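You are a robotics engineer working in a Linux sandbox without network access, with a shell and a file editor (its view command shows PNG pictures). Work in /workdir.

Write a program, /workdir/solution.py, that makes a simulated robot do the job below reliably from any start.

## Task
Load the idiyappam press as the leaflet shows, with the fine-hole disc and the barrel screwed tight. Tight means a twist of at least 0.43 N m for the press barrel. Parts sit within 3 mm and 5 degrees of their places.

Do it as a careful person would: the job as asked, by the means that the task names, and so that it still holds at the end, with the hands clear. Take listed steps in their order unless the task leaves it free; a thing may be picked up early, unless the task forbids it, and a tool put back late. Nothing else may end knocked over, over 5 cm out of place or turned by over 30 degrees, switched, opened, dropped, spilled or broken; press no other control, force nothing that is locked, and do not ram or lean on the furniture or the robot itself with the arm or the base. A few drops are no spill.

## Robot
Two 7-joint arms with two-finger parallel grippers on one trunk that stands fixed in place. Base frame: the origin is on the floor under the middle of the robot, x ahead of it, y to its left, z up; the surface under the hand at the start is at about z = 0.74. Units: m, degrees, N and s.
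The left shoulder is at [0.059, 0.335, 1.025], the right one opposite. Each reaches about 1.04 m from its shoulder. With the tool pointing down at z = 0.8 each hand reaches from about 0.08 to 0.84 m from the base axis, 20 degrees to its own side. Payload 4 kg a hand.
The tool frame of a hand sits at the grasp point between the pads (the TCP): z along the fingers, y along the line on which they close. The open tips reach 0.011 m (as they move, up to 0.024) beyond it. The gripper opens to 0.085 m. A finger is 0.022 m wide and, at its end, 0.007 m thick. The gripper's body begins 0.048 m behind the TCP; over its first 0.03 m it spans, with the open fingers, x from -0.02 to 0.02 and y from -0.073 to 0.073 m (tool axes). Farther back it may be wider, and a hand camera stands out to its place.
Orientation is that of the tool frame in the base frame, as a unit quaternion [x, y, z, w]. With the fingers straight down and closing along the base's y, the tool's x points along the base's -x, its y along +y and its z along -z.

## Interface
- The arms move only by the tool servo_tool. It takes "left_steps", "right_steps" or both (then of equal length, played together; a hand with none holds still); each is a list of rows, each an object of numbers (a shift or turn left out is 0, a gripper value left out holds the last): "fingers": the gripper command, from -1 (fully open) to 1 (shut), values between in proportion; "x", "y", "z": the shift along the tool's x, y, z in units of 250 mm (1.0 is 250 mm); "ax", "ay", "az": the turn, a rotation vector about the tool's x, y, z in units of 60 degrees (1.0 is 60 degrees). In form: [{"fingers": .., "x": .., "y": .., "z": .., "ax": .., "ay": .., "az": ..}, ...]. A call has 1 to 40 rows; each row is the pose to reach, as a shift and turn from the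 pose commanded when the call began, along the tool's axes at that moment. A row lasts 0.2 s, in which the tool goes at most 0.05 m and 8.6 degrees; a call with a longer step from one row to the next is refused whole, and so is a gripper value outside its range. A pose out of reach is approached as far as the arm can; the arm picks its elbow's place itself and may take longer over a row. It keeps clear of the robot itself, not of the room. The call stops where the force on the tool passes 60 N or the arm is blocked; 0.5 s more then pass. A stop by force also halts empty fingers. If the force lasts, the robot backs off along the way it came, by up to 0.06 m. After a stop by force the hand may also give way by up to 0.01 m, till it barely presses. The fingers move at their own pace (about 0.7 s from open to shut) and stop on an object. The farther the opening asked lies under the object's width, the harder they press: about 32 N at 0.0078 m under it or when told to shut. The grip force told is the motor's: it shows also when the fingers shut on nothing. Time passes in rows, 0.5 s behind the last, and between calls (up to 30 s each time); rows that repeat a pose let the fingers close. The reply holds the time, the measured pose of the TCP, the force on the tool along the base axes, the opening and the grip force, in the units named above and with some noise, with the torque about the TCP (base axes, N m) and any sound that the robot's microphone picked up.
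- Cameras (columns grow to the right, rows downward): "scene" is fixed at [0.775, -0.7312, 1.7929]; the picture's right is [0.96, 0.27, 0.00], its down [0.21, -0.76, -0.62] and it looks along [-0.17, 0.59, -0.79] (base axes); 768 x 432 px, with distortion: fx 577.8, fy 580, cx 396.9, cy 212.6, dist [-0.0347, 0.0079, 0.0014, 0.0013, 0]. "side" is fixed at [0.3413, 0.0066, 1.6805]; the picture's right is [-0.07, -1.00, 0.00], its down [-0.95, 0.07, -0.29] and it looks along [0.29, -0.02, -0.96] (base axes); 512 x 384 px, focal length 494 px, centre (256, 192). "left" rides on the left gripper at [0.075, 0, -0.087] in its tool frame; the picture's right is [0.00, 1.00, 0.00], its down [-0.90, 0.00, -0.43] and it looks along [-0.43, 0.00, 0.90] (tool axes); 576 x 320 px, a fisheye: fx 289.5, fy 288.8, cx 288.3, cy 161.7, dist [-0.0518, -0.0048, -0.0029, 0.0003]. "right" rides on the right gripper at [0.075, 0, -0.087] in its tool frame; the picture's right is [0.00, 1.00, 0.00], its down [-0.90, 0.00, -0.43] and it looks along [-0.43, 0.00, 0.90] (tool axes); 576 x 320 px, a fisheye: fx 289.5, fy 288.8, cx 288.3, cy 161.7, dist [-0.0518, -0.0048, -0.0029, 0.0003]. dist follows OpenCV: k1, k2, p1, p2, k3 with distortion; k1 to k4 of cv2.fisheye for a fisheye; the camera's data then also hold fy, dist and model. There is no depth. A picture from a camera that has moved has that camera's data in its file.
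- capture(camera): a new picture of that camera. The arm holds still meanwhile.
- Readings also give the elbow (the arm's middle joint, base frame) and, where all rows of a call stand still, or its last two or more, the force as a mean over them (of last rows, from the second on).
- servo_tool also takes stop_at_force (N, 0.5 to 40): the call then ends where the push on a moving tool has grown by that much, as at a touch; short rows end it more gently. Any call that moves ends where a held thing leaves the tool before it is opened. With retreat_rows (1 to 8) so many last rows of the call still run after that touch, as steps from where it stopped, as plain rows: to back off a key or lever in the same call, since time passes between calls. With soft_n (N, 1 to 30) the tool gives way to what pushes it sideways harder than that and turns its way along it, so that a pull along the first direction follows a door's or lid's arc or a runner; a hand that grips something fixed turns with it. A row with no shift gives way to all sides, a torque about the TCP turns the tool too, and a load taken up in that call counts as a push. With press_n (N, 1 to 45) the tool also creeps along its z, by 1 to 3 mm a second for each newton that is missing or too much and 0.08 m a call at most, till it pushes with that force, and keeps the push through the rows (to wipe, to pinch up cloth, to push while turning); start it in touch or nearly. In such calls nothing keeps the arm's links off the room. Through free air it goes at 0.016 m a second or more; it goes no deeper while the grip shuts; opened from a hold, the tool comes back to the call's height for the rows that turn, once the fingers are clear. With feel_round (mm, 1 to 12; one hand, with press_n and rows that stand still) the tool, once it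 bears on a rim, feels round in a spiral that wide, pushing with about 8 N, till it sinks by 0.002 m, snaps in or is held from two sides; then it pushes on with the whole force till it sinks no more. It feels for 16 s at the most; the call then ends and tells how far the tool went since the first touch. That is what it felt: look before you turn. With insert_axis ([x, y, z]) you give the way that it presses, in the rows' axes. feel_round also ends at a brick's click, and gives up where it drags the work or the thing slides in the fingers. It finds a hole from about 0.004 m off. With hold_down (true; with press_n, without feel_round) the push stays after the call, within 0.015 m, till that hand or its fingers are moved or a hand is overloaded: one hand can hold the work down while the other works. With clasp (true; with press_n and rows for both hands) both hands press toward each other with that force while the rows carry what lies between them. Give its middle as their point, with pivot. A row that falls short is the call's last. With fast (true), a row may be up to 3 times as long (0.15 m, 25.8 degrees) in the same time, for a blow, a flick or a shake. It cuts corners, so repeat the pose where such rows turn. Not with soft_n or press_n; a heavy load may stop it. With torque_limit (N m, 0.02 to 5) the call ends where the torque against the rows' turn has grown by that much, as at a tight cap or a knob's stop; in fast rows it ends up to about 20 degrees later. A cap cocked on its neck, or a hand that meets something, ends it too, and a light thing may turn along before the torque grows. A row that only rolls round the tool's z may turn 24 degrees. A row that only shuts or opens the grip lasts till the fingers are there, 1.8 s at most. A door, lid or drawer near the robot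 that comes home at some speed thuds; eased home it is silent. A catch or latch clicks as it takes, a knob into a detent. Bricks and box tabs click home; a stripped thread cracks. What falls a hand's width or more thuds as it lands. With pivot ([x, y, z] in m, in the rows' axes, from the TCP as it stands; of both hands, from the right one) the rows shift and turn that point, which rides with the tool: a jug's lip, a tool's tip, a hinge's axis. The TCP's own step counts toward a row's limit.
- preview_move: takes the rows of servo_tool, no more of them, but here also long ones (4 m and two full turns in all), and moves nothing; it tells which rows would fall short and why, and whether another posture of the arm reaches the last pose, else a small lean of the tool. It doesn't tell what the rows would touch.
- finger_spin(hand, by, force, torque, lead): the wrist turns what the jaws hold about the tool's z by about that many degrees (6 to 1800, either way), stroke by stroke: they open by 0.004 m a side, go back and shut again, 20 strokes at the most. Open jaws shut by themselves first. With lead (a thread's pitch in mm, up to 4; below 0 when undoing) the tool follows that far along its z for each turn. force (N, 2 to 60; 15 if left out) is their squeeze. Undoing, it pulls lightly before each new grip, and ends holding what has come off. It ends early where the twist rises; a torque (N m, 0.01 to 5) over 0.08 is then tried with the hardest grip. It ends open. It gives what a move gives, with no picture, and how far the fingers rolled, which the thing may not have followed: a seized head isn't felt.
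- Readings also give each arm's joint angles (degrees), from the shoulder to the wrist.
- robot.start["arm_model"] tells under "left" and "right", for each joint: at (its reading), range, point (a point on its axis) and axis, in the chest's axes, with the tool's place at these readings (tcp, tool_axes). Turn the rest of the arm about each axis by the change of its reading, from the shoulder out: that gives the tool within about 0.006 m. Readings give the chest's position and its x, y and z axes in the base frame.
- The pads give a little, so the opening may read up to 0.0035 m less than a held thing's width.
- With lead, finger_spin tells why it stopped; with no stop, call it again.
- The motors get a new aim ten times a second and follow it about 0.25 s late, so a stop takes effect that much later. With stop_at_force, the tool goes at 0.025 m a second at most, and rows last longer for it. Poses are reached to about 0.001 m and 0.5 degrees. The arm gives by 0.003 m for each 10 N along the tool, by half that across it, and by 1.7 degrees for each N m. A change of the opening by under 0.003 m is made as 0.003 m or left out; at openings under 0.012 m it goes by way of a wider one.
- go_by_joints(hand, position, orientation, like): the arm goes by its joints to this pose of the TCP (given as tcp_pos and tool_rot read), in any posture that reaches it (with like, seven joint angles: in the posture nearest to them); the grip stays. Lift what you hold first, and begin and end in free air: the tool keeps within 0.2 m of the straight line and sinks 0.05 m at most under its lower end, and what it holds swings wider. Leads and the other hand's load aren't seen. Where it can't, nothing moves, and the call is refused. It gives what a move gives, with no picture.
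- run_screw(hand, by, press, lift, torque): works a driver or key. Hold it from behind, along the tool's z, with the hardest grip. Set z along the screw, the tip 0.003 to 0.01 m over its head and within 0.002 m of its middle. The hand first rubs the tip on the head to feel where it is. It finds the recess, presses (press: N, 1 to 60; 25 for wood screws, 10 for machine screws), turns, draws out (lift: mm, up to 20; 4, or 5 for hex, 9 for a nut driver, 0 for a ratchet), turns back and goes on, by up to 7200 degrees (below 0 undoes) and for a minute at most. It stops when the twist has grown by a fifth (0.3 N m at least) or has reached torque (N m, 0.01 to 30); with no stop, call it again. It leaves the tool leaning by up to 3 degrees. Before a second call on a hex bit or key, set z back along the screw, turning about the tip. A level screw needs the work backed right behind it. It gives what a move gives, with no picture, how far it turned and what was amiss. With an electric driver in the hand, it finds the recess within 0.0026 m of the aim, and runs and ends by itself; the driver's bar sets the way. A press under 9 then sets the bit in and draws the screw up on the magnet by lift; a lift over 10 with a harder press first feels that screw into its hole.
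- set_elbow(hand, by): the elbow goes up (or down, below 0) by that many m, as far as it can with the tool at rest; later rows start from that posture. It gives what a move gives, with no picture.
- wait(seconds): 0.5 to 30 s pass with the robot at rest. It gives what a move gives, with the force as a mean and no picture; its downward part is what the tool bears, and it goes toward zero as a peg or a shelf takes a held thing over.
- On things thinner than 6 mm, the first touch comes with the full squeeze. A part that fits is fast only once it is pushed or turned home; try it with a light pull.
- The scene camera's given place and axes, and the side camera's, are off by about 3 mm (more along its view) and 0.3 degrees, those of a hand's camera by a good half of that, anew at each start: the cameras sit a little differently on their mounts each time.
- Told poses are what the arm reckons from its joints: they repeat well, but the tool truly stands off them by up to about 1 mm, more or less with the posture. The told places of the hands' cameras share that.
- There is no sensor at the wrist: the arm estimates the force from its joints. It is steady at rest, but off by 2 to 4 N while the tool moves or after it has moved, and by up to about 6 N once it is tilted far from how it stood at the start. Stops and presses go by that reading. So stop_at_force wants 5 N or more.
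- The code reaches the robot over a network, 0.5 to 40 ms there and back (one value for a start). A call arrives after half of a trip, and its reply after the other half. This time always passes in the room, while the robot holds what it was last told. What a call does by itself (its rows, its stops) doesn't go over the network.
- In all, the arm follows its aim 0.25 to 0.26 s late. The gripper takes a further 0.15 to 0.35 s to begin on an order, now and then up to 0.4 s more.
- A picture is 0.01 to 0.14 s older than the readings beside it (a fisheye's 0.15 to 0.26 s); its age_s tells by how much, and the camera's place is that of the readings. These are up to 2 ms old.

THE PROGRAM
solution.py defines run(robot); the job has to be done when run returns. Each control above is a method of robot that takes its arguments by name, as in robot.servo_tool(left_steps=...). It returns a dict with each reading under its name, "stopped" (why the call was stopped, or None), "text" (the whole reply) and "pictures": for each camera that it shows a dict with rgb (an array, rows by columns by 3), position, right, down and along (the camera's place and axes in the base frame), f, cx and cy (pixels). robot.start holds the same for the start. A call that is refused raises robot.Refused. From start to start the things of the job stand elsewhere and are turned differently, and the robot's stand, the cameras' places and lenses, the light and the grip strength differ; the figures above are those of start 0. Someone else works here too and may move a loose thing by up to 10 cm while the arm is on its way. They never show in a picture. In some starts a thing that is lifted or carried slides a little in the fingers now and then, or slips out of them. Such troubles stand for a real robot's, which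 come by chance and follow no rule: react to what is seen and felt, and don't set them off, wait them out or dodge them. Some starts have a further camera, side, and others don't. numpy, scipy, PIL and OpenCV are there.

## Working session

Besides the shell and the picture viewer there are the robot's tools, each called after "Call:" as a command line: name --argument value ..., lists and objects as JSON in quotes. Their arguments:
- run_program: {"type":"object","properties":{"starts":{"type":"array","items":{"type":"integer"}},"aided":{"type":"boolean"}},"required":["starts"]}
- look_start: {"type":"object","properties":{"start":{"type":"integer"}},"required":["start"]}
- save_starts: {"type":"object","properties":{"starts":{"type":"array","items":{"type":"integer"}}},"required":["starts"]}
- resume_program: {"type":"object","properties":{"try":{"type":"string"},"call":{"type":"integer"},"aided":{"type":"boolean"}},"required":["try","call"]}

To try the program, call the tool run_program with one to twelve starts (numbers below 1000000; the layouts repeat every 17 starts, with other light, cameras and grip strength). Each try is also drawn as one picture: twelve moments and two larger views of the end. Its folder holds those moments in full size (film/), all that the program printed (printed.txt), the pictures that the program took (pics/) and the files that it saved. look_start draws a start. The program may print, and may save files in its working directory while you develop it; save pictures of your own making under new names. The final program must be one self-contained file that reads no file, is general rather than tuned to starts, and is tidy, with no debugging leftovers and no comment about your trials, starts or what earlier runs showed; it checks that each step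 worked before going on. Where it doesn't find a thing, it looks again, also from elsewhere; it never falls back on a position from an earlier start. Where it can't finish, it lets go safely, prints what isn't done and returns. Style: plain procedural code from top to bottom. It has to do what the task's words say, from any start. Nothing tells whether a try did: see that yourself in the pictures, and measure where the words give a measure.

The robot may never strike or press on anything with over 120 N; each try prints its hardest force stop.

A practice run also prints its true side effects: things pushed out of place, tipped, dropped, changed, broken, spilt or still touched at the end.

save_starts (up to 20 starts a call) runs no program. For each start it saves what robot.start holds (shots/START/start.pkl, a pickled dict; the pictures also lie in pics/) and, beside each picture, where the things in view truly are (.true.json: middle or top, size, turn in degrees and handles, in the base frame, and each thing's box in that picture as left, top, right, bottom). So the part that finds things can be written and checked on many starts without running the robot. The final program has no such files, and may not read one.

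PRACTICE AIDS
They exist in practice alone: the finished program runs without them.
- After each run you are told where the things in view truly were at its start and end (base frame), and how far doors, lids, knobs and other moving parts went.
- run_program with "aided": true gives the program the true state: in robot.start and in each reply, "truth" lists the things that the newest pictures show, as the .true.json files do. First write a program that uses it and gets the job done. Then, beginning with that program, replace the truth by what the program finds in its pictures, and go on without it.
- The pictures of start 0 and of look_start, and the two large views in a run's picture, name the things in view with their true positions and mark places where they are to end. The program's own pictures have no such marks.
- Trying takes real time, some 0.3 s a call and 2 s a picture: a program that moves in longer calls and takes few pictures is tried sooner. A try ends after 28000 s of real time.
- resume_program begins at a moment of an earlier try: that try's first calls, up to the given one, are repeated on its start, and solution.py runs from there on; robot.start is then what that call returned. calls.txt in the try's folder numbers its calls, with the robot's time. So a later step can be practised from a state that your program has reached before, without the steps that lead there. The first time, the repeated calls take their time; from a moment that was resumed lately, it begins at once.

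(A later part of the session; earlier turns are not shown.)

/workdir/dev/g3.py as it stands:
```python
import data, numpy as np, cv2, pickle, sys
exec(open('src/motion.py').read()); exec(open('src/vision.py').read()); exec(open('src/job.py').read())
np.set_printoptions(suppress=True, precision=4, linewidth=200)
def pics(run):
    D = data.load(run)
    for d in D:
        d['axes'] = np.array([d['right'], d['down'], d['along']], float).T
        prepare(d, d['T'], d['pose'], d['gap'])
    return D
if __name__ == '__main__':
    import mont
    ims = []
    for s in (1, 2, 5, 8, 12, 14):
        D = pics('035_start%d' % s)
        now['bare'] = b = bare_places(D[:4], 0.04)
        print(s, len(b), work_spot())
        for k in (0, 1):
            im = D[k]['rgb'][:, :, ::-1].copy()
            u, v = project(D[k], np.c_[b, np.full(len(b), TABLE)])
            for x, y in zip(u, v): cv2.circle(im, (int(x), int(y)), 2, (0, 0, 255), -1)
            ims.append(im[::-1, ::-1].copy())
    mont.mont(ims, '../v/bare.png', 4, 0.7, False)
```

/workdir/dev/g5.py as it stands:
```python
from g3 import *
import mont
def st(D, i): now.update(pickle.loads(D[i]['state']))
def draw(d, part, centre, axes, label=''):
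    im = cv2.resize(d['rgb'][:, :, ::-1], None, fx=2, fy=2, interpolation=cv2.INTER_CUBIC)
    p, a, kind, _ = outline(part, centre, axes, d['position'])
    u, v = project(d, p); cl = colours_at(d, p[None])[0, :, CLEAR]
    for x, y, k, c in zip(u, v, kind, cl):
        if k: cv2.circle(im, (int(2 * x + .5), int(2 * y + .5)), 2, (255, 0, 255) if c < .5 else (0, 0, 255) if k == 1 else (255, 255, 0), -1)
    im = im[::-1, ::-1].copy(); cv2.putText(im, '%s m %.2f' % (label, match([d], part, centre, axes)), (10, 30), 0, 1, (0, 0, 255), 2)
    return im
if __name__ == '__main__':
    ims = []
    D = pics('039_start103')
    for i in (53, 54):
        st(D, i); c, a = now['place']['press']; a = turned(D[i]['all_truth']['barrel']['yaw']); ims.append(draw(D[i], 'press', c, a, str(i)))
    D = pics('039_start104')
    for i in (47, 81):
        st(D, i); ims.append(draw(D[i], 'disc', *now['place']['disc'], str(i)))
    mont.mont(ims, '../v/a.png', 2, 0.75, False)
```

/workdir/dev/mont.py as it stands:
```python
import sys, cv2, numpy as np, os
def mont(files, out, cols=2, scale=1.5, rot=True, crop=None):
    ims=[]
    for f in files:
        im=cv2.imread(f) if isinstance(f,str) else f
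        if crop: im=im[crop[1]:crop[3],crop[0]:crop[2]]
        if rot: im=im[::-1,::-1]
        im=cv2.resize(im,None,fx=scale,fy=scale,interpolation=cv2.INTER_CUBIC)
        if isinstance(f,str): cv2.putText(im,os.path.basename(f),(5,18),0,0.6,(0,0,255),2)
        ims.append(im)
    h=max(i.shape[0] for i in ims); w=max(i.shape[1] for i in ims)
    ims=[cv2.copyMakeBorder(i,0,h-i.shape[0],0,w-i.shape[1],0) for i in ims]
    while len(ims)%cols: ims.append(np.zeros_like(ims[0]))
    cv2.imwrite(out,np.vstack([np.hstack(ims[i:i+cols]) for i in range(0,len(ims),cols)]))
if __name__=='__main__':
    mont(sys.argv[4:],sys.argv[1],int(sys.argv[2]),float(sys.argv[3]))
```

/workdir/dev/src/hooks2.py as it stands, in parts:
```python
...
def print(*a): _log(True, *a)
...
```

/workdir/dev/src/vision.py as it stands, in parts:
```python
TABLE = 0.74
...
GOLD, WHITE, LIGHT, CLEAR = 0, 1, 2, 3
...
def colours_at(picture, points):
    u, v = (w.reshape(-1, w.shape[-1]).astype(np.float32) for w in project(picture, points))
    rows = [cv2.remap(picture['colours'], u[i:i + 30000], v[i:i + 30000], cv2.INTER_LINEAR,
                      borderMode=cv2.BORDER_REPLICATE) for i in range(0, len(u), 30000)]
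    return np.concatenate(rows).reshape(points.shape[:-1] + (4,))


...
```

```bash
cd /workdir/dev && for s in 100 106 107 108 109 110; do echo == $s; grep -E "^(HELD|LOST|SEEN|UNSEEN|== )" ../runs/040_start$s/full.txt | grep -i dough | cut -c1-190 | head -24; done
```

```text
== 100
SEEN 3 dough 0.45 [ 0.6399 -0.074   0.7691] err [-2.1  1.  -0.9] foot err [-2.1  1. ] yaw err 0.0 tilt 0.0/0 m 0.93 survey<experiment
SEEN 46 dough 0.015 [ 0.6399 -0.0741  0.7769] err [-2.1  0.9  6.9] foot err [-2.1  0.9] yaw err 0.0 tilt 0.0/0 m 1.00 find<pick<experiment
SEEN 47 dough 0.008 [ 0.6399 -0.0744  0.7713] err [-2.1  0.6  1.3] foot err [-2.1  0.6] yaw err 0.0 tilt 0.0/0 m 1.00 pick<experiment
HELD 48 dough True [ 0.641  -0.0747  0.7688] err [-1.   0.3 -1.2] foot err [-0.8  0.2] yaw err 0.0 tilt 0.5/0 m 0.89 off [-0.8  0.1 20.5]
HELD 49 dough True [ 0.642  -0.0755  0.7898] err [-0.   0.5 -2.2] foot err [-0.8  0.9] yaw err 0.0 tilt 1.8/0 m 0.89 off [-1.5  0.  21. ]
HELD 50 dough True [ 0.6193 -0.0805  0.7913] err [-0.7  0.5 -0.7] foot err [ 0.1 -0.5] yaw err 0.0 tilt 2.9/2 m 0.80 off [-0.7  0.  19.9]
HELD 51 dough True [ 0.5983 -0.0882  0.7908] err [ 0.3  0.8 -0.2] foot err [0.3 1. ] yaw err 0.0 tilt 0.5/1 m 0.67 off [-0.5 -0.2 19.7]
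HELD 52 dough True [ 0.5764 -0.0948  0.79  ] err [ 0.4  0.2 -1. ] foot err [ 0.2 -0.1] yaw err 0.0 tilt 0.9/0 m 0.67 off [-1.  -0.5 20. ]
LOST 53 dough gap 0.0355 {'centre': [0.554, -0.102, 0.791], 'tilt': 1}
== DROPPED [('dough', [0.545, -0.109, 0.759], 132.0, 86)]
UNSEEN 55 dough 0.14 [ 0.5554 -0.1011  0.769 ] err [10.4  7.9 10. ] foot err [10.4  7.9] yaw err -0.0 tilt 0.0/86 m 0.33 hunt<experiment
UNSEEN 56 dough 0.2 [ 0.5554 -0.1011  0.769 ] err [10.4  7.9 10. ] foot err [10.4  7.9] yaw err -0.0 tilt 0.0/86 m 0.34 hunt<experiment
SEEN 57 dough 0.3 [ 0.5431 -0.1091  0.7641] err [-1.9 -0.1  5.1] foot err [-21.9 -16.7] yaw err -0.0 tilt 90.0/86 m 0.69 hunt<experiment
SEEN 58 dough 0.015 [ 0.5452 -0.1079  0.7665] err [0.2 1.1 7.5] foot err [-19.3 -16.1] yaw err -0.0 tilt 90.0/86 m 0.88 find<pick<experiment
SEEN 59 dough 0.008 [ 0.545  -0.1084  0.7613] err [0.  0.6 2.3] foot err [-19.5 -16.5] yaw err -0.0 tilt 90.0/86 m 0.79 pick<experiment
HELD 60 dough True [ 0.5441 -0.1091  0.7592] err [-0.9 -0.1  0.2] foot err [-20.5 -17.2] yaw err -0.0 tilt 88.5/87 m 0.58 off [-7.6 -0.3 12.5]
HELD 61 dough True [ 0.4116 -0.2266  0.8208] err [-0.4  1.4  0.8] foot err [-1.4 -4. ] yaw err 0.0 tilt 12.4/162 m 0.85 off [-6.2 -0.6 14.7]
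SEEN 63 dough 0.14 [ 0.4085 -0.236   0.769 ] err [-1.5  1.   3. ] foot err [-1.5  1. ] yaw err 0.0 tilt 0.0/180 m 0.80 hunt<pick<experiment
SEEN 64 dough 0.015 [ 0.4078 -0.2363  0.7712] err [-2.2  0.7  5.2] foot err [-2.2  0.7] yaw err 0.0 tilt 0.0/180 m 0.95 find<pick<experiment
SEEN 65 dough 0.008 [ 0.4082 -0.2366  0.7671] err [-1.8  0.4  1.1] foot err [-1.8  0.4] yaw err 0.0 tilt 0.0/180 m 0.87 pick<experiment
HELD 66 dough True [ 0.409  -0.2368  0.765 ] err [-1.   0.2 -1. ] foot err [-0.7 -0. ] yaw err 0.0 tilt 0.8/180 m 0.75 off [-0.6 -0.2 20.4]
HELD 67 dough True [ 0.4095 -0.2367  0.7954] err [-0.5  0.3 -0.6] foot err [-0.2  0.1] yaw err 0.0 tilt 0.7/180 m 0.64 off [-1.   0.2 20.1]
== PICKED [('dough', [0.41, -0.237, 0.796], 141.0, 180)] 398
== 106
SEEN 3 dough 0.45 [ 0.6028 -0.1906  0.7665] err [-0.2 -0.6 -3.5] foot err [-0.2 -0.6] yaw err 0.0 tilt 0.0/0 m 0.93 survey<experiment
SEEN 43 dough 0.015 [ 0.601  -0.1894  0.7745] err [-2.   0.6  4.5] foot err [-2.   0.6] yaw err 0.0 tilt 0.0/0 m 1.00 find<pick<experiment
SEEN 44 dough 0.008 [ 0.6013 -0.1896  0.7711] err [-1.7  0.4  1.1] foot err [-1.7  0.4] yaw err 0.0 tilt 0.0/0 m 0.99 pick<experiment
HELD 45 dough True [ 0.6024 -0.1905  0.768 ] err [ 0.4  0.5 -2. ] foot err [0.7 0.5] yaw err -0.0 tilt 0.5/0 m 0.85 off [-1.2 -0.3 21.1]
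HELD 46 dough True [ 0.6033 -0.1906  0.7896] err [ 1.3  0.4 -2.4] foot err [0.8 0.8] yaw err -0.0 tilt 1.6/0 m 0.87 off [-2.  -0.1 21.1]
HELD 47 dough True [ 0.5863 -0.1838  0.7896] err [ 1.3  0.2 -2.4] foot err [1.3 0.2] yaw err -0.0 tilt 0.1/1 m 0.87 off [-2.1 -0.  20.9]
HELD 48 dough True [ 0.5688 -0.1768  0.7895] err [ 0.8  0.2 -1.5] foot err [ 1.7 -0.2] yaw err -0.0 tilt 2.0/1 m 0.83 off [-1.3 -0.4 20.8]
HELD 49 dough True [ 0.5526 -0.1689  0.7896] err [ 0.6  0.1 -1.4] foot err [0.8 0.1] yaw err -0.0 tilt 0.5/0 m 0.77 off [-1.4 -0.3 20.3]
HELD 50 dough True [ 0.5357 -0.1621  0.7893] err [ 0.7  0.9 -1.7] foot err [1.  0.7] yaw err -0.0 tilt 0.8/0 m 0.74 off [-1.3 -0.3 20.5]
== DROPPED [('dough', [0.46, -0.324, 0.759], 76.0, 94)]
UNSEEN 52 dough 0.14 [ 0.5353 -0.1614  0.769 ] err [ 75.3 162.6  10. ] foot err [ 75.3 162.6] yaw err -0.0 tilt 0.0/94 m -0.05 hunt<experiment
UNSEEN 53 dough 0.2 [ 0.5353 -0.1614  0.769 ] err [ 75.3 162.6  10. ] foot err [ 75.3 162.6] yaw err -0.0 tilt 0.0/94 m -0.00 hunt<experiment
UNSEEN 54 dough 0.3 [ 0.5353 -0.1614  0.769 ] err [ 75.3 162.6  10. ] foot err [ 75.3 162.6] yaw err -0.0 tilt 0.0/94 m 0.00 hunt<experiment
UNSEEN 55 dough 0.4 [ 0.5353 -0.1614  0.769 ] err [ 75.3 162.6  10. ] foot err [ 75.3 162.6] yaw err -0.0 tilt 0.0/94 m -0.04 hunt<experiment
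UNSEEN 56 dough 0.4 [ 0.5353 -0.1614  0.769 ] err [ 75.3 162.6  10. ] foot err [ 75.3 162.6] yaw err -0.0 tilt 0.0/94 m -0.02 hunt<experiment
== FAILED dough the dough is not to be found
== 107
SEEN 3 dough 0.45 [ 0.6123 -0.1978  0.7641] err [ 0.3 -1.8 -5.9] foot err [ 0.3 -1.8] yaw err 0.0 tilt 0.0/0 m 0.89 survey<experiment
SEEN 41 dough 0.015 [ 0.6111 -0.1951  0.7737] err [-0.9  0.9  3.7] foot err [-0.9  0.9] yaw err 0.0 tilt 0.0/0 m 1.00 find<pick<experiment
SEEN 42 dough 0.008 [ 0.6112 -0.1952  0.7701] err [-0.8  0.8  0.1] foot err [-0.8  0.8] yaw err 0.0 tilt 0.0/0 m 0.99 pick<experiment
HELD 43 dough True [ 0.6136 -0.1962  0.7656] err [ 0.6 -0.2 -4.4] foot err [0. 0.] yaw err -0.0 tilt 1.3/0 m 0.88 off [-2.8 -0.  23. ]
HELD 44 dough True [ 0.6132 -0.1957  0.7906] err [ 1.2 -0.7 -3.4] foot err [ 1.2 -0.7] yaw err -0.0 tilt 0.1/1 m 0.87 off [-3.1  0.  22.5]
HELD 45 dough True [ 0.6003 -0.1881  0.7904] err [ 0.3  0.9 -2.6] foot err [0.3 0.2] yaw err -0.0 tilt 1.5/1 m 0.71 off [-1.8  0.1 21.8]
HELD 46 dough True [ 0.5861 -0.1841  0.7901] err [ 0.1  0.9 -2.9] foot err [0.  0.6] yaw err -0.0 tilt 0.6/0 m 0.89 off [-1.9 -0.3 21.9]
== DROPPED [('dough', [0.632, -0.225, 0.763], -39.0, 94)]
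SEEN 48 dough 0.14 [ 0.6296 -0.2252  0.7661] err [-2.4 -0.2  3.1] foot err [-18.7 -20.4] yaw err 0.0 tilt 90.0/94 m 0.97 hunt<experiment
SEEN 49 dough 0.015 [ 0.6304 -0.2274  0.7698] err [-1.6 -2.4  6.8] foot err [-17.4 -23.1] yaw err 0.0 tilt 90.0/94 m 1.00 find<pick<experiment
SEEN 50 dough 0.008 [ 0.631  -0.2267  0.765 ] err [-1.  -1.7  2. ] foot err [-16.8 -22.3] yaw err 0.0 tilt 90.0/94 m 1.00 pick<experiment
HELD 51 dough True [ 0.6332 -0.2243  0.7605] err [ 1.2  0.7 -2.5] foot err [-14.5 -20. ] yaw err 0.0 tilt 89.1/92 m 0.94 off [-8.5 -0.5 10.6]
HELD 52 dough True [ 0.4111 -0.2308  0.819 ] err [ 0.1  4.2 -2. ] foot err [-1.1 -3.2] yaw err -0.0 tilt 16.8/17 m 0.76 off [-8.7 -0.8 12. ]
SEEN 54 dough 0.14 [ 0.4097 -0.2429  0.7637] err [ 0.7  0.1 -2.3] foot err [0.7 0.1] yaw err -0.0 tilt 0.0/0 m 0.86 hunt<pick<experiment
SEEN 55 dough 0.015 [ 0.408  -0.2415  0.7684] err [-1.   1.5  2.4] foot err [-1.   1.5] yaw err -0.0 tilt 0.0/0 m 0.99 find<pick<experiment
SEEN 56 dough 0.008 [ 0.4084 -0.2417  0.7656] err [-0.6  1.3 -0.4] foot err [-0.6  1.3] yaw err -0.0 tilt 0.0/0 m 0.88 pick<experiment
HELD 57 dough True [ 0.4094 -0.2422  0.763 ] err [ 0.4 -0.2 -3. ] foot err [ 0.8 -0.5] yaw err -0.0 tilt 1.0/0 m 0.69 off [-2.3  0.  21.4]
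HELD 58 dough True [ 0.4107 -0.2425  0.7954] err [ 0.7  0.5 -2.6] foot err [0.8 0.5] yaw err -0.0 tilt 0.2/1 m 0.61 off [-2.5  0.2 21.5]
== PICKED [('dough', [0.41, -0.243, 0.798], -165.0, 1)] 310
== 108
SEEN 3 dough 0.45 [ 0.6653 -0.1796  0.77  ] err [-2.7  0.4  0. ] foot err [-2.7  0.4] yaw err -0.0 tilt 0.0/0 m 0.95 survey<experiment
SEEN 44 dough 0.015 [ 0.6661 -0.1791  0.776 ] err [-1.9  0.9  6. ] foot err [-1.9  0.9] yaw err -0.0 tilt 0.0/0 m 1.00 find<pick<experiment
SEEN 45 dough 0.008 [ 0.6661 -0.1791  0.7696] err [-1.9  0.9 -0.4] foot err [-1.9  0.9] yaw err -0.0 tilt 0.0/0 m 0.98 pick<experiment
HELD 46 dough True [ 0.6673 -0.1801  0.7686] err [ 0.3  0.9 -1.4] foot err [0.5 0.8] yaw err -0.0 tilt 0.5/0 m 0.83 off [-2.1 -0.8 19.4]
HELD 47 dough True [ 0.6679 -0.1798  0.7892] err [-0.1  0.2 -1.8] foot err [0.  0.1] yaw err -0.0 tilt 0.4/0 m 0.85 off [-2.3 -0.8 19.7]
HELD 48 dough True [ 0.6474 -0.1749  0.7898] err [ 0.4  0.1 -1.2] foot err [ 0.6 -0.2] yaw err -0.0 tilt 0.7/0 m 0.85 off [-2.2 -0.9 19.4]
HELD 49 dough True [ 0.6266 -0.1695  0.7894] err [ 0.6  0.5 -0.6] foot err [0.8 0.3] yaw err -0.0 tilt 0.8/0 m 0.79 off [-1.9 -0.8 18.9]
HELD 50 dough True [ 0.6065 -0.1655  0.7888] err [ 0.5  0.5 -1.2] foot err [0.5 0.5] yaw err -0.0 tilt 0.1/1 m 0.71 off [-2.2 -0.8 19.6]
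LOST 51 dough gap 0.0348 {'centre': [0.586, -0.16, 0.791], 'tilt': 1}
== DROPPED [('dough', [0.58, -0.175, 0.759], 169.0, 94)]
UNSEEN 53 dough 0.14 [ 0.5859 -0.1582  0.769 ] err [ 5.9 16.8 10. ] foot err [ 5.9 16.8] yaw err -0.0 tilt 0.0/94 m 0.16 hunt<experiment
UNSEEN 54 dough 0.2 [ 0.5859 -0.1582  0.769 ] err [ 5.9 16.8 10. ] foot err [ 5.9 16.8] yaw err -0.0 tilt 0.0/94 m 0.10 hunt<experiment
SEEN 55 dough 0.3 [ 0.5799 -0.1762  0.7625] err [-0.1 -1.2  3.5] foot err [  5.2 -26.6] yaw err 0.0 tilt 90.0/94 m 0.69 hunt<experiment
SEEN 56 dough 0.015 [ 0.5802 -0.1712  0.7734] err [ 0.2  3.8 14.4] foot err [  6.8 -21.3] yaw err 0.0 tilt 90.0/94 m 0.74 find<pick<experiment
UNSEEN 57 dough 0.008 [ 0.5802 -0.1712  0.7734] err [ 0.2  3.8 14.4] foot err [  6.8 -21.3] yaw err 0.0 tilt 90.0/94 m 0.59 pick<experiment
UNSEEN 59 dough 0.14 [ 0.5802 -0.1712  0.7734] err [ 0.2  3.8 14.4] foot err [  6.8 -21.3] yaw err 0.0 tilt 90.0/94 m 0.36 hunt<pick<experiment
UNSEEN 60 dough 0.2 [ 0.5802 -0.1712  0.7734] err [ 0.2  3.8 14.4] foot err [  6.8 -21.3] yaw err 0.0 tilt 90.0/94 m 0.31 hunt<pick<experiment
SEEN 61 dough 0.3 [ 0.5798 -0.1764  0.7629] err [-0.2 -1.4  3.9] foot err [  5.3 -26.8] yaw err 0.0 tilt 90.0/94 m 0.71 hunt<pick<experiment
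SEEN 62 dough 0.015 [ 0.5799 -0.1715  0.7733] err [-0.1  3.5 14.3] foot err [  6.4 -21.6] yaw err 0.0 tilt 90.0/94 m 0.71 find<pick<experiment
UNSEEN 63 dough 0.008 [ 0.5799 -0.1715  0.7733] err [-0.1  3.5 14.3] foot err [  6.4 -21.6] yaw err 0.0 tilt 90.0/94 m 0.57 pick<experiment
UNSEEN 65 dough 0.14 [ 0.5799 -0.1715  0.7733] err [-0.1  3.5 14.3] foot err [  6.4 -21.6] yaw err 0.0 tilt 90.0/94 m 0.36 hunt<pick<experiment
UNSEEN 66 dough 0.2 [ 0.5799 -0.1715  0.7733] err [-0.1  3.5 14.3] foot err [  6.4 -21.6] yaw err 0.0 tilt 90.0/94 m 0.32 hunt<pick<experiment
SEEN 67 dough 0.3 [ 0.5797 -0.176   0.7636] err [-0.3 -1.   4.6] foot err [  4.7 -26.5] yaw err 0.0 tilt 90.0/94 m 0.70 hunt<pick<experiment
SEEN 68 dough 0.015 [ 0.5798 -0.1712  0.7721] err [-0.2  3.8 13.1] foot err [  6.6 -21.3] yaw err 0.0 tilt 90.0/94 m 0.73 find<pick<experiment
== 109
SEEN 3 dough 0.45 [ 0.5639 -0.1893  0.7689] err [-0.1 -1.3 -1.1] foot err [-0.1 -1.3] yaw err -0.0 tilt 0.0/0 m 0.90 survey<experiment
SEEN 43 dough 0.015 [ 0.5626 -0.1872  0.7761] err [-1.4  0.8  6.1] foot err [-1.4  0.8] yaw err -0.0 tilt 0.0/0 m 1.00 find<pick<experiment
SEEN 44 dough 0.008 [ 0.5628 -0.1873  0.7722] err [-1.2  0.7  2.2] foot err [-1.2  0.7] yaw err -0.0 tilt 0.0/0 m 0.98 pick<experiment
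HELD 45 dough True [ 0.5638 -0.1872  0.7694] err [-0.2 -0.2 -0.6] foot err [ 0.1 -0.3] yaw err -0.0 tilt 0.8/0 m 0.86 off [-1.5  0.2 20.1]
HELD 46 dough True [ 0.5652 -0.1879  0.7897] err [ 0.2 -0.9 -1.3] foot err [-0.4 -0.5] yaw err -0.0 tilt 1.7/0 m 0.85 off [-2.5  0.1 20.9]
HELD 47 dough True [ 0.5441 -0.175   0.7913] err [ 0.1  1.  -0.7] foot err [0.7 0. ] yaw err -0.0 tilt 2.5/2 m 0.77 off [-1.1  0.4 20. ]
HELD 48 dough True [ 0.524  -0.1649  0.7912] err [0.  1.1 0.2] foot err [0.1 0.8] yaw err -0.0 tilt 0.6/0 m 0.71 off [-0.9 -0.  19.7]
== DROPPED [('dough', [0.533, -0.165, 0.763], 162.0, 94)]
SEEN 50 dough 0.14 [ 0.5306 -0.166   0.7661] err [-2.4 -1.   3.1] foot err [ -9.2 -26.1] yaw err 0.0 tilt 90.0/94 m 0.92 hunt<experiment
SEEN 51 dough 0.015 [ 0.533  -0.1633  0.774 ] err [ 0.   1.7 11. ] foot err [ -8. -23.] yaw err -0.0 tilt 90.0/94 m 0.99 find<pick<experiment
SEEN 52 dough 0.008 [ 0.5328 -0.1638  0.7659] err [-0.2  1.2  2.9] foot err [ -7.7 -23.7] yaw err 0.0 tilt 90.0/94 m 0.94 pick<experiment
HELD 53 dough True [ 0.5328 -0.1655  0.7632] err [-0.2 -0.5  0.2] foot err [ -7.7 -25.4] yaw err 0.0 tilt 88.0/94 m 0.96 off [-7.4  0.3 10.8]
LOST 54 dough gap 0.0352 {'centre': [0.458, -0.238, 0.759], 'tilt': 94}
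UNSEEN 56 dough 0.14 [ 0.41  -0.22   0.766] err [-48.  18.   7.] foot err [-48.  18.] yaw err -0.0 tilt 0.0/94 m -0.03 hunt<pick<experiment
UNSEEN 57 dough 0.2 [ 0.41  -0.22   0.766] err [-48.  18.   7.] foot err [-48.  18.] yaw err -0.0 tilt 0.0/94 m -0.02 hunt<pick<experiment
UNSEEN 58 dough 0.3 [ 0.41  -0.22   0.766] err [-48.  18.   7.] foot err [-48.  18.] yaw err -0.0 tilt 0.0/94 m -0.01 hunt<pick<experiment
UNSEEN 59 dough 0.4 [ 0.41  -0.22   0.766] err [-48.  18.   7.] foot err [-48.  18.] yaw err -0.0 tilt 0.0/94 m -0.02 hunt<pick<experiment
SEEN 60 dough 0.4 [ 0.4576 -0.2403  0.762 ] err [-0.4 -2.3  3. ] foot err [  5.3 -27.7] yaw err 0.0 tilt 90.0/94 m 0.70 hunt<pick<experiment
SEEN 61 dough 0.015 [ 0.4574 -0.2361  0.769 ] err [-0.6  1.9 10. ] foot err [  3.7 -23.8] yaw err 0.0 tilt 90.0/94 m 0.85 find<pick<experiment
SEEN 62 dough 0.008 [ 0.4576 -0.2363  0.7643] err [-0.4  1.7  5.3] foot err [  4.6 -23.8] yaw err 0.0 tilt 90.0/94 m 0.77 pick<experiment
HELD 63 dough True [ 0.4572 -0.2378  0.7611] err [0.2 0.2 2.1] foot err [  5.2 -25.3] yaw err 0.0 tilt 89.0/94 m 0.78 off [-7.8  0.4 10. ]
LOST 64 dough gap 0.0352 {'centre': [0.442, -0.228, 0.759], 'tilt': 86}
SEEN 66 dough 0.14 [ 0.4398 -0.2284  0.7655] err [-2.2 -0.4  6.5] foot err [ 20.3 -13.4] yaw err 0.0 tilt 90.0/86 m 0.76 hunt<pick<experiment
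SEEN 67 dough 0.015 [ 0.4398 -0.2278  0.7695] err [-2.2  0.2 10.5] foot err [ 20.3 -12.8] yaw err 0.0 tilt 90.0/86 m 0.85 find<pick<experiment
== 110
SEEN 3 dough 0.45 [ 0.5997 -0.2481  0.7712] err [-3.3  0.9  1.2] foot err [-3.3  0.9] yaw err -0.0 tilt 0.0/0 m 0.87 survey<experiment
SEEN 45 dough 0.015 [ 0.6013 -0.2482  0.774 ] err [-1.7  0.8  4. ] foot err [-1.7  0.8] yaw err -0.0 tilt 0.0/0 m 1.00 find<pick<experiment
SEEN 46 dough 0.008 [ 0.6016 -0.2483  0.7712] err [-1.4  0.7  1.2] foot err [-1.4  0.7] yaw err -0.0 tilt 0.0/0 m 0.97 pick<experiment
HELD 47 dough True [ 0.6036 -0.2489  0.7676] err [ 0.6  0.1 -2.4] foot err [0.1 0.5] yaw err -0.0 tilt 1.3/0 m 0.87 off [-1.7 -0.1 21.4]
HELD 48 dough True [ 0.602  -0.2474  0.7916] err [-0.   0.6 -1.4] foot err [0.9 0.2] yaw err -0.0 tilt 2.2/1 m 0.89 off [-0.8  0.1 20.2]
HELD 49 dough True [ 0.5814 -0.2299  0.7898] err [ 0.4  0.1 -2.2] foot err [0.4 0.1] yaw err -0.0 tilt 0.1/1 m 0.89 off [-1.   0.1 20.6]
HELD 50 dough True [ 0.5588 -0.2125  0.7902] err [-0.2  0.5 -0.8] foot err [0.2 0.3] yaw err -0.0 tilt 0.9/0 m 0.88 off [-0.9  0.  20.1]
== DROPPED [('dough', [0.53, -0.218, 0.764], -70.0, 71)]
SEEN 52 dough 0.14 [ 0.5296 -0.2166  0.7656] err [-0.4  1.4  1.6] foot err [24.8 -4.9] yaw err -0.0 tilt 90.0/71 m 0.80 hunt<experiment
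SEEN 53 dough 0.015 [ 0.5273 -0.2168  0.7733] err [-2.7  1.2  9.3] foot err [22.6 -4.8] yaw err -0.0 tilt 90.0/71 m 0.89 find<pick<experiment
SEEN 54 dough 0.008 [ 0.529  -0.2173  0.7673] err [-1.   0.7  3.3] foot err [24.3 -5.3] yaw err -0.0 tilt 90.0/71 m 0.89 pick<experiment
HELD 55 dough True [ 0.5276 -0.2163  0.7647] err [0.6 0.7 1.7] foot err [25.9 -5.4] yaw err -0.0 tilt 89.3/74 m 0.89 off [-4.4  0.4  7.2]
HELD 56 dough True [ 0.4114 -0.2328  0.8247] err [0.4 0.2 0.7] foot err [-0.6 -6.1] yaw err 0.0 tilt 14.2/148 m 0.83 off [-3.4 -0.1  8.5]
UNSEEN 58 dough 0.14 [ 0.41  -0.24   0.766] err [-3. -7. -3.] foot err [-3. -7.] yaw err 0.0 tilt 0.0/148 m 0.48 hunt<pick<experiment
UNSEEN 59 dough 0.2 [ 0.41  -0.24   0.766] err [-3. -7. -3.] foot err [-3. -7.] yaw err 0.0 tilt 0.0/148 m 0.47 hunt<pick<experiment
SEEN 60 dough 0.3 [ 0.4124 -0.2327  0.7659] err [-0.6  0.3 -3.1] foot err [ -8.  -24.6] yaw err 0.0 tilt 90.0/148 m 0.70 hunt<pick<experiment
UNSEEN 61 dough 0.015 [ 0.4124 -0.2327  0.7659] err [-0.6  0.3 -3.1] foot err [ -8.  -24.6] yaw err 0.0 tilt 90.0/148 m 0.45 find<pick<experiment
UNSEEN 63 dough 0.14 [ 0.4124 -0.2327  0.7659] err [-0.6  0.3 -3.1] foot err [ -8.  -24.6] yaw err 0.0 tilt 90.0/148 m 0.49 hunt<find<pick<experiment
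UNSEEN 64 dough 0.2 [ 0.4124 -0.2327  0.7659] err [-0.6  0.3 -3.1] foot err [ -8.  -24.6] yaw err 0.0 tilt 90.0/148 m 0.54 hunt<find<pick<experiment
UNSEEN 65 dough 0.3 [ 0.4124 -0.2327  0.7659] err [-0.6  0.3 -3.1] foot err [ -8.  -24.6] yaw err 0.0 tilt 90.0/148 m 0.66 hunt<find<pick<experiment
UNSEEN 66 dough 0.4 [ 0.4124 -0.2327  0.7659] err [-0.6  0.3 -3.1] foot err [ -8.  -24.6] yaw err 0.0 tilt 90.0/148 m 0.46 hunt<find<pick<experiment
UNSEEN 67 dough 0.4 [ 0.4124 -0.2327  0.7659] err [-0.6  0.3 -3.1] foot err [ -8.  -24.6] yaw err 0.0 tilt 90.0/148 m 0.58 hunt<find<pick<experiment
== FAILED dough the dough is not to be found
```

```bash
cd /workdir/dev && cat > g7.py <<'EOF'
from g5 import *
def truth_pose(d, part='dough'):
    t = d['all_truth'][part]
    return np.array(t['centre']), t
def chan(d, k, lo, hi):
    im = np.clip((d['colours'][..., k] - lo) / (hi - lo), 0, 1)
    return cv2.cvtColor((im * 255).astype(np.uint8), cv2.COLOR_GRAY2BGR)
if __name__ == '__main__':
    ims = []
    for run, i in (('040_start100', 53), ('040_start108', 53), ('040_start106', 55), ('040_start108', 57)):
        D = pics(run); d = D[i]
        ims += [d['rgb'][::-1, ::-1, ::-1].copy(), chan(d, WHITE, -0.5, 0.7)[::-1, ::-1].copy(), chan(d, LIGHT, 4.2, 5.6)[::-1, ::-1].copy()]
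        print(run, i, d['T'], d['all_truth']['dough'])
    mont.mont(ims, '../v/a.png', 3, 1.0, False)
EOF
python g7.py
```

```text
040_start100 53 [148. 172. 157.] {'name': 'dough roll', 'centre': [0.554, -0.102, 0.791], 'size': [0.038, 0.038, 0.052], 'yaw': 161.0, 'tilt': 1, 'foot_top_z': [0.765, 0.818]}
040_start108 53 [145. 162. 146.] {'name': 'dough roll', 'centre': [0.58, -0.175, 0.759], 'size': [0.038, 0.038, 0.052], 'yaw': 169.0, 'tilt': 94, 'foot_top_z': [0.735, 0.782]}
040_start106 55 [169.  194.  173.5] {'name': 'dough roll', 'centre': [0.46, -0.324, 0.759], 'size': [0.038, 0.038, 0.052], 'yaw': 76.0, 'tilt': 94, 'foot_top_z': [0.732, 0.786]}
040_start108 57 [145. 162. 146.] {'name': 'dough roll', 'centre': [0.58, -0.175, 0.759], 'size': [0.038, 0.038, 0.052], 'yaw': 169.0, 'tilt': 94, 'foot_top_z': [0.735, 0.782]}
```

View /workdir/v/a.png

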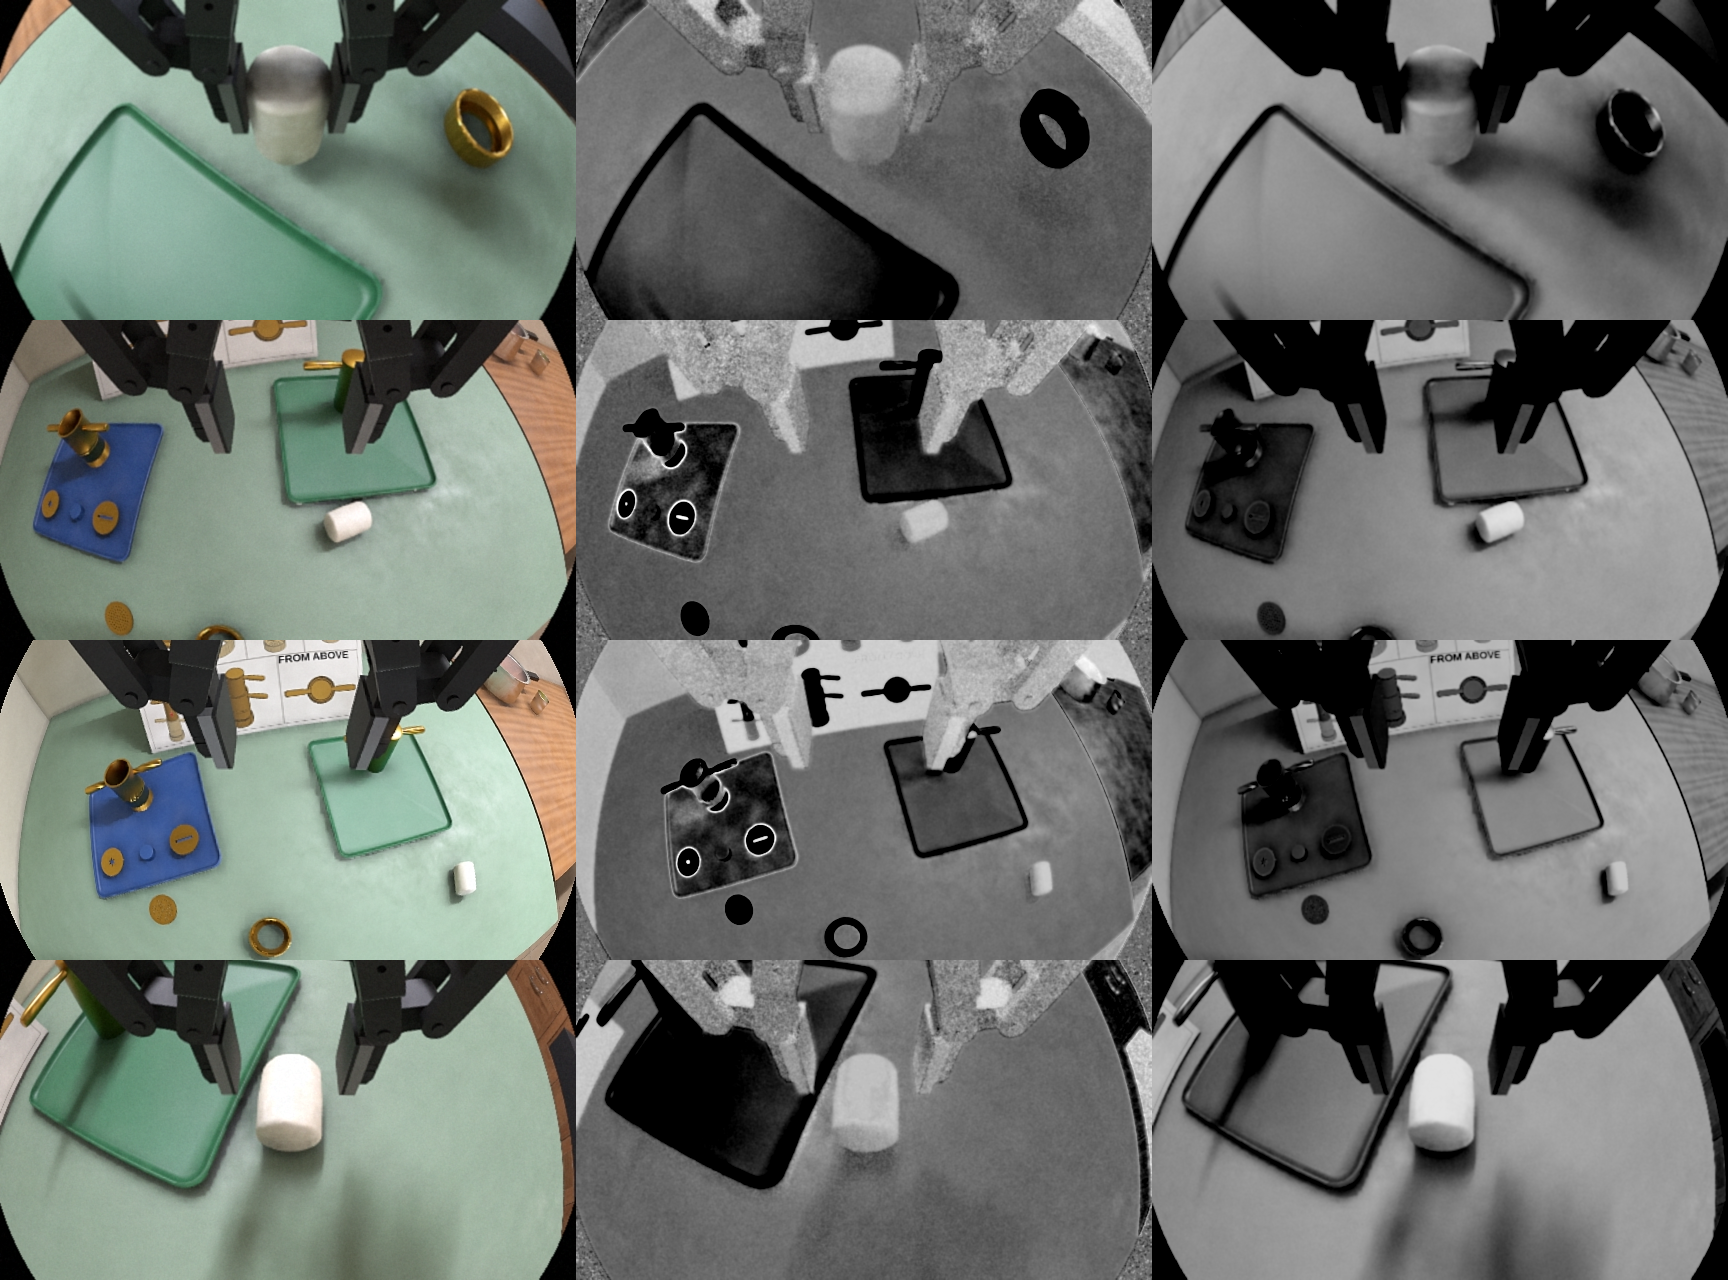

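```bash
cd /workdir/dev && cat > g8.py <<'EOF'
from g5 import *
import glob, os
for run in sorted(glob.glob('../runs/03[59]_*') + glob.glob('../runs/040_*')):
    run = os.path.basename(run)
    D = pics(run); free, held, table = [], [], []
    for i, d in enumerate(D):
        t = d['truth'].get('dough')
        if not t or 'dough_is_in' in d['tag'] or 'plunger' in d['tag']: continue
        c = np.array(t['centre'])
        b = d['all_truth'].get('barrel')
        if b and np.linalg.norm(c[:2] - b['centre'][:2]) < 0.02 and c[2] < 0.84: continue
        pts = c + np.random.uniform(-1, 1, (60, 3)) * 0.010
        v = colours_at(d, pts[None])[0]
        if v[:, CLEAR].mean() < 0.9: continue
        (held if 'still_held' in d['tag'] else free).append(np.percentile(v[:, WHITE], 25))
    for d in D[:4]:
        strip = np.stack(np.meshgrid(np.linspace(0.40, 0.47, 18), np.linspace(-0.3, 0.3, 60), [TABLE]), -1)[:, :, 0]
        v = colours_at(d, strip); table += list(v[..., WHITE][v[..., CLEAR] > 0.5])
    print(run, 'free', np.percentile(free, [0, 10, 50, 100]).round(2), 'held', np.percentile(held or [0], [0, 50, 100]).round(2), 'table', np.percentile(table, [2, 50, 98]).round(2), D[0]['T'], D[1]['T'])
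EOF
python g8.py
```

```text
035_start1 free [0.02 0.04 0.27 0.38] held [0.32 0.35 0.36] table [-0.1   0.    0.11] [146. 165. 150.] [184.  200.5 180.5]
035_start12 free [-0.05 -0.02  0.13  0.46] held [-0.05 -0.05 -0.05] table [-0.09 -0.02  0.11] [131.  149.5 129. ] [129.5 147.5 130. ]
035_start13 free [-0.04  0.01  0.12  0.42] held [-0.04  0.37  0.41] table [-0.13 -0.01  0.07] [142. 156. 138.] [143. 157. 135.]
035_start14 free [0.08 0.11 0.29 0.4 ] held [0.1  0.18 0.34] table [-0.15 -0.03  0.06] [148. 163. 142.] [149.  164.5 146. ]
035_start16 free [0.06 0.12 0.4  0.42] held [0.13 0.2  0.23] table [-0.12 -0.01  0.1 ] [139. 153. 129.] [132.  155.5 140. ]
035_start2 free [0.05 0.09 0.18 0.44] held [0.14 0.29 0.32] table [-0.11  0.    0.11] [137. 164. 153.] [153.  180.  167.5]
035_start3 free [0.   0.01 0.26 0.47] held [-0.07  0.33  0.39] table [-0.12 -0.01  0.09] [144.5 172.  163. ] [132.5 171.  167.5]
035_start4 free [0.07 0.12 0.18 0.49] held [0.06 0.41 0.44] table [-0.09 -0.01  0.12] [117.  131.5 116.5] [133.  149.  121.5]
035_start5 free [0.05 0.08 0.11 0.49] held [0. 0. 0.] table [-0.09 -0.01  0.1 ] [139.5 139.  111. ] [187. 202. 167.]
035_start6 free [0.09 0.11 0.2  0.45] held [0.31 0.34 0.39] table [-0.09  0.    0.13] [124. 142. 126.] [131. 157. 144.]
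035_start8 free [0.02 0.04 0.23 0.48] held [0.02 0.38 0.41] table [-0.07 -0.    0.14] [111.  126.5 110. ] [123.  134.5 113. ]
035_start9 free [0.23 0.25 0.28 0.46] held [0.34 0.35 0.35] table [-0.1   0.    0.13] [131. 144. 129.] [117. 135. 124.]
039_start100 free [0.01 0.02 0.25 0.45] held [0.18 0.27 0.28] table [-0.1  -0.01  0.08] [186. 199. 178.] [148. 173. 157.]
039_start101 free [0.   0.01 0.25 0.42] held [0.05 0.37 0.39] table [-0.1   0.    0.09] [155. 170. 150.] [171. 195. 177.]
039_start102 free [0.1  0.11 0.21 0.46] held [0.32 0.34 0.37] table [-0.12 -0.    0.09] [159.5 180.  157. ] [124.  142.  123.5]
039_start103 free [-0.02  0.09  0.29  0.44] held [0.31 0.35 0.36] table [-0.12 -0.01  0.09] [148. 167. 145.] [172. 182. 153.]
039_start104 free [0.03 0.08 0.16 0.42] held [0.28 0.28 0.29] table [-0.1   0.    0.09] [152.  173.5 158. ] [152. 167. 147.]
039_start105 free [0.09 0.1  0.31 0.47] held [0.03 0.44 0.46] table [-0.08  0.01  0.11] [142.  157.5 133. ] [137.5 151.  124.5]
040_start100 free [0.09 0.18 0.39 0.45] held [0.11 0.32 0.42] table [-0.11 -0.02  0.06] [187. 200. 179.] [148. 172. 157.]
040_start106 free [0.03 0.09 0.38 0.46] held [0.36 0.37 0.38] table [-0.09 -0.01  0.08] [160.5 180.  161. ] [169.  194.  173.5]
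040_start107 free [0.19 0.21 0.44 0.5 ] held [0.18 0.39 0.42] table [-0.1  -0.01  0.12] [108.  126.  111.5] [128.5 157.5 147. ]
040_start108 free [0.05 0.19 0.42 0.43] held [-0.02  0.31  0.32] table [-0.13 -0.02  0.08] [137.5 156.  140.5] [145. 162. 146.]
040_start109 free [0.01 0.11 0.45 0.46] held [0.19 0.38 0.43] table [-0.12  0.    0.11] [124. 144. 134.] [128. 153. 143.]
040_start110 free [-0.04 -0.    0.42  0.52] held [-0.04  0.32  0.42] table [-0.13 -0.01  0.09] [158. 171. 143.] [170. 189. 158.]
```

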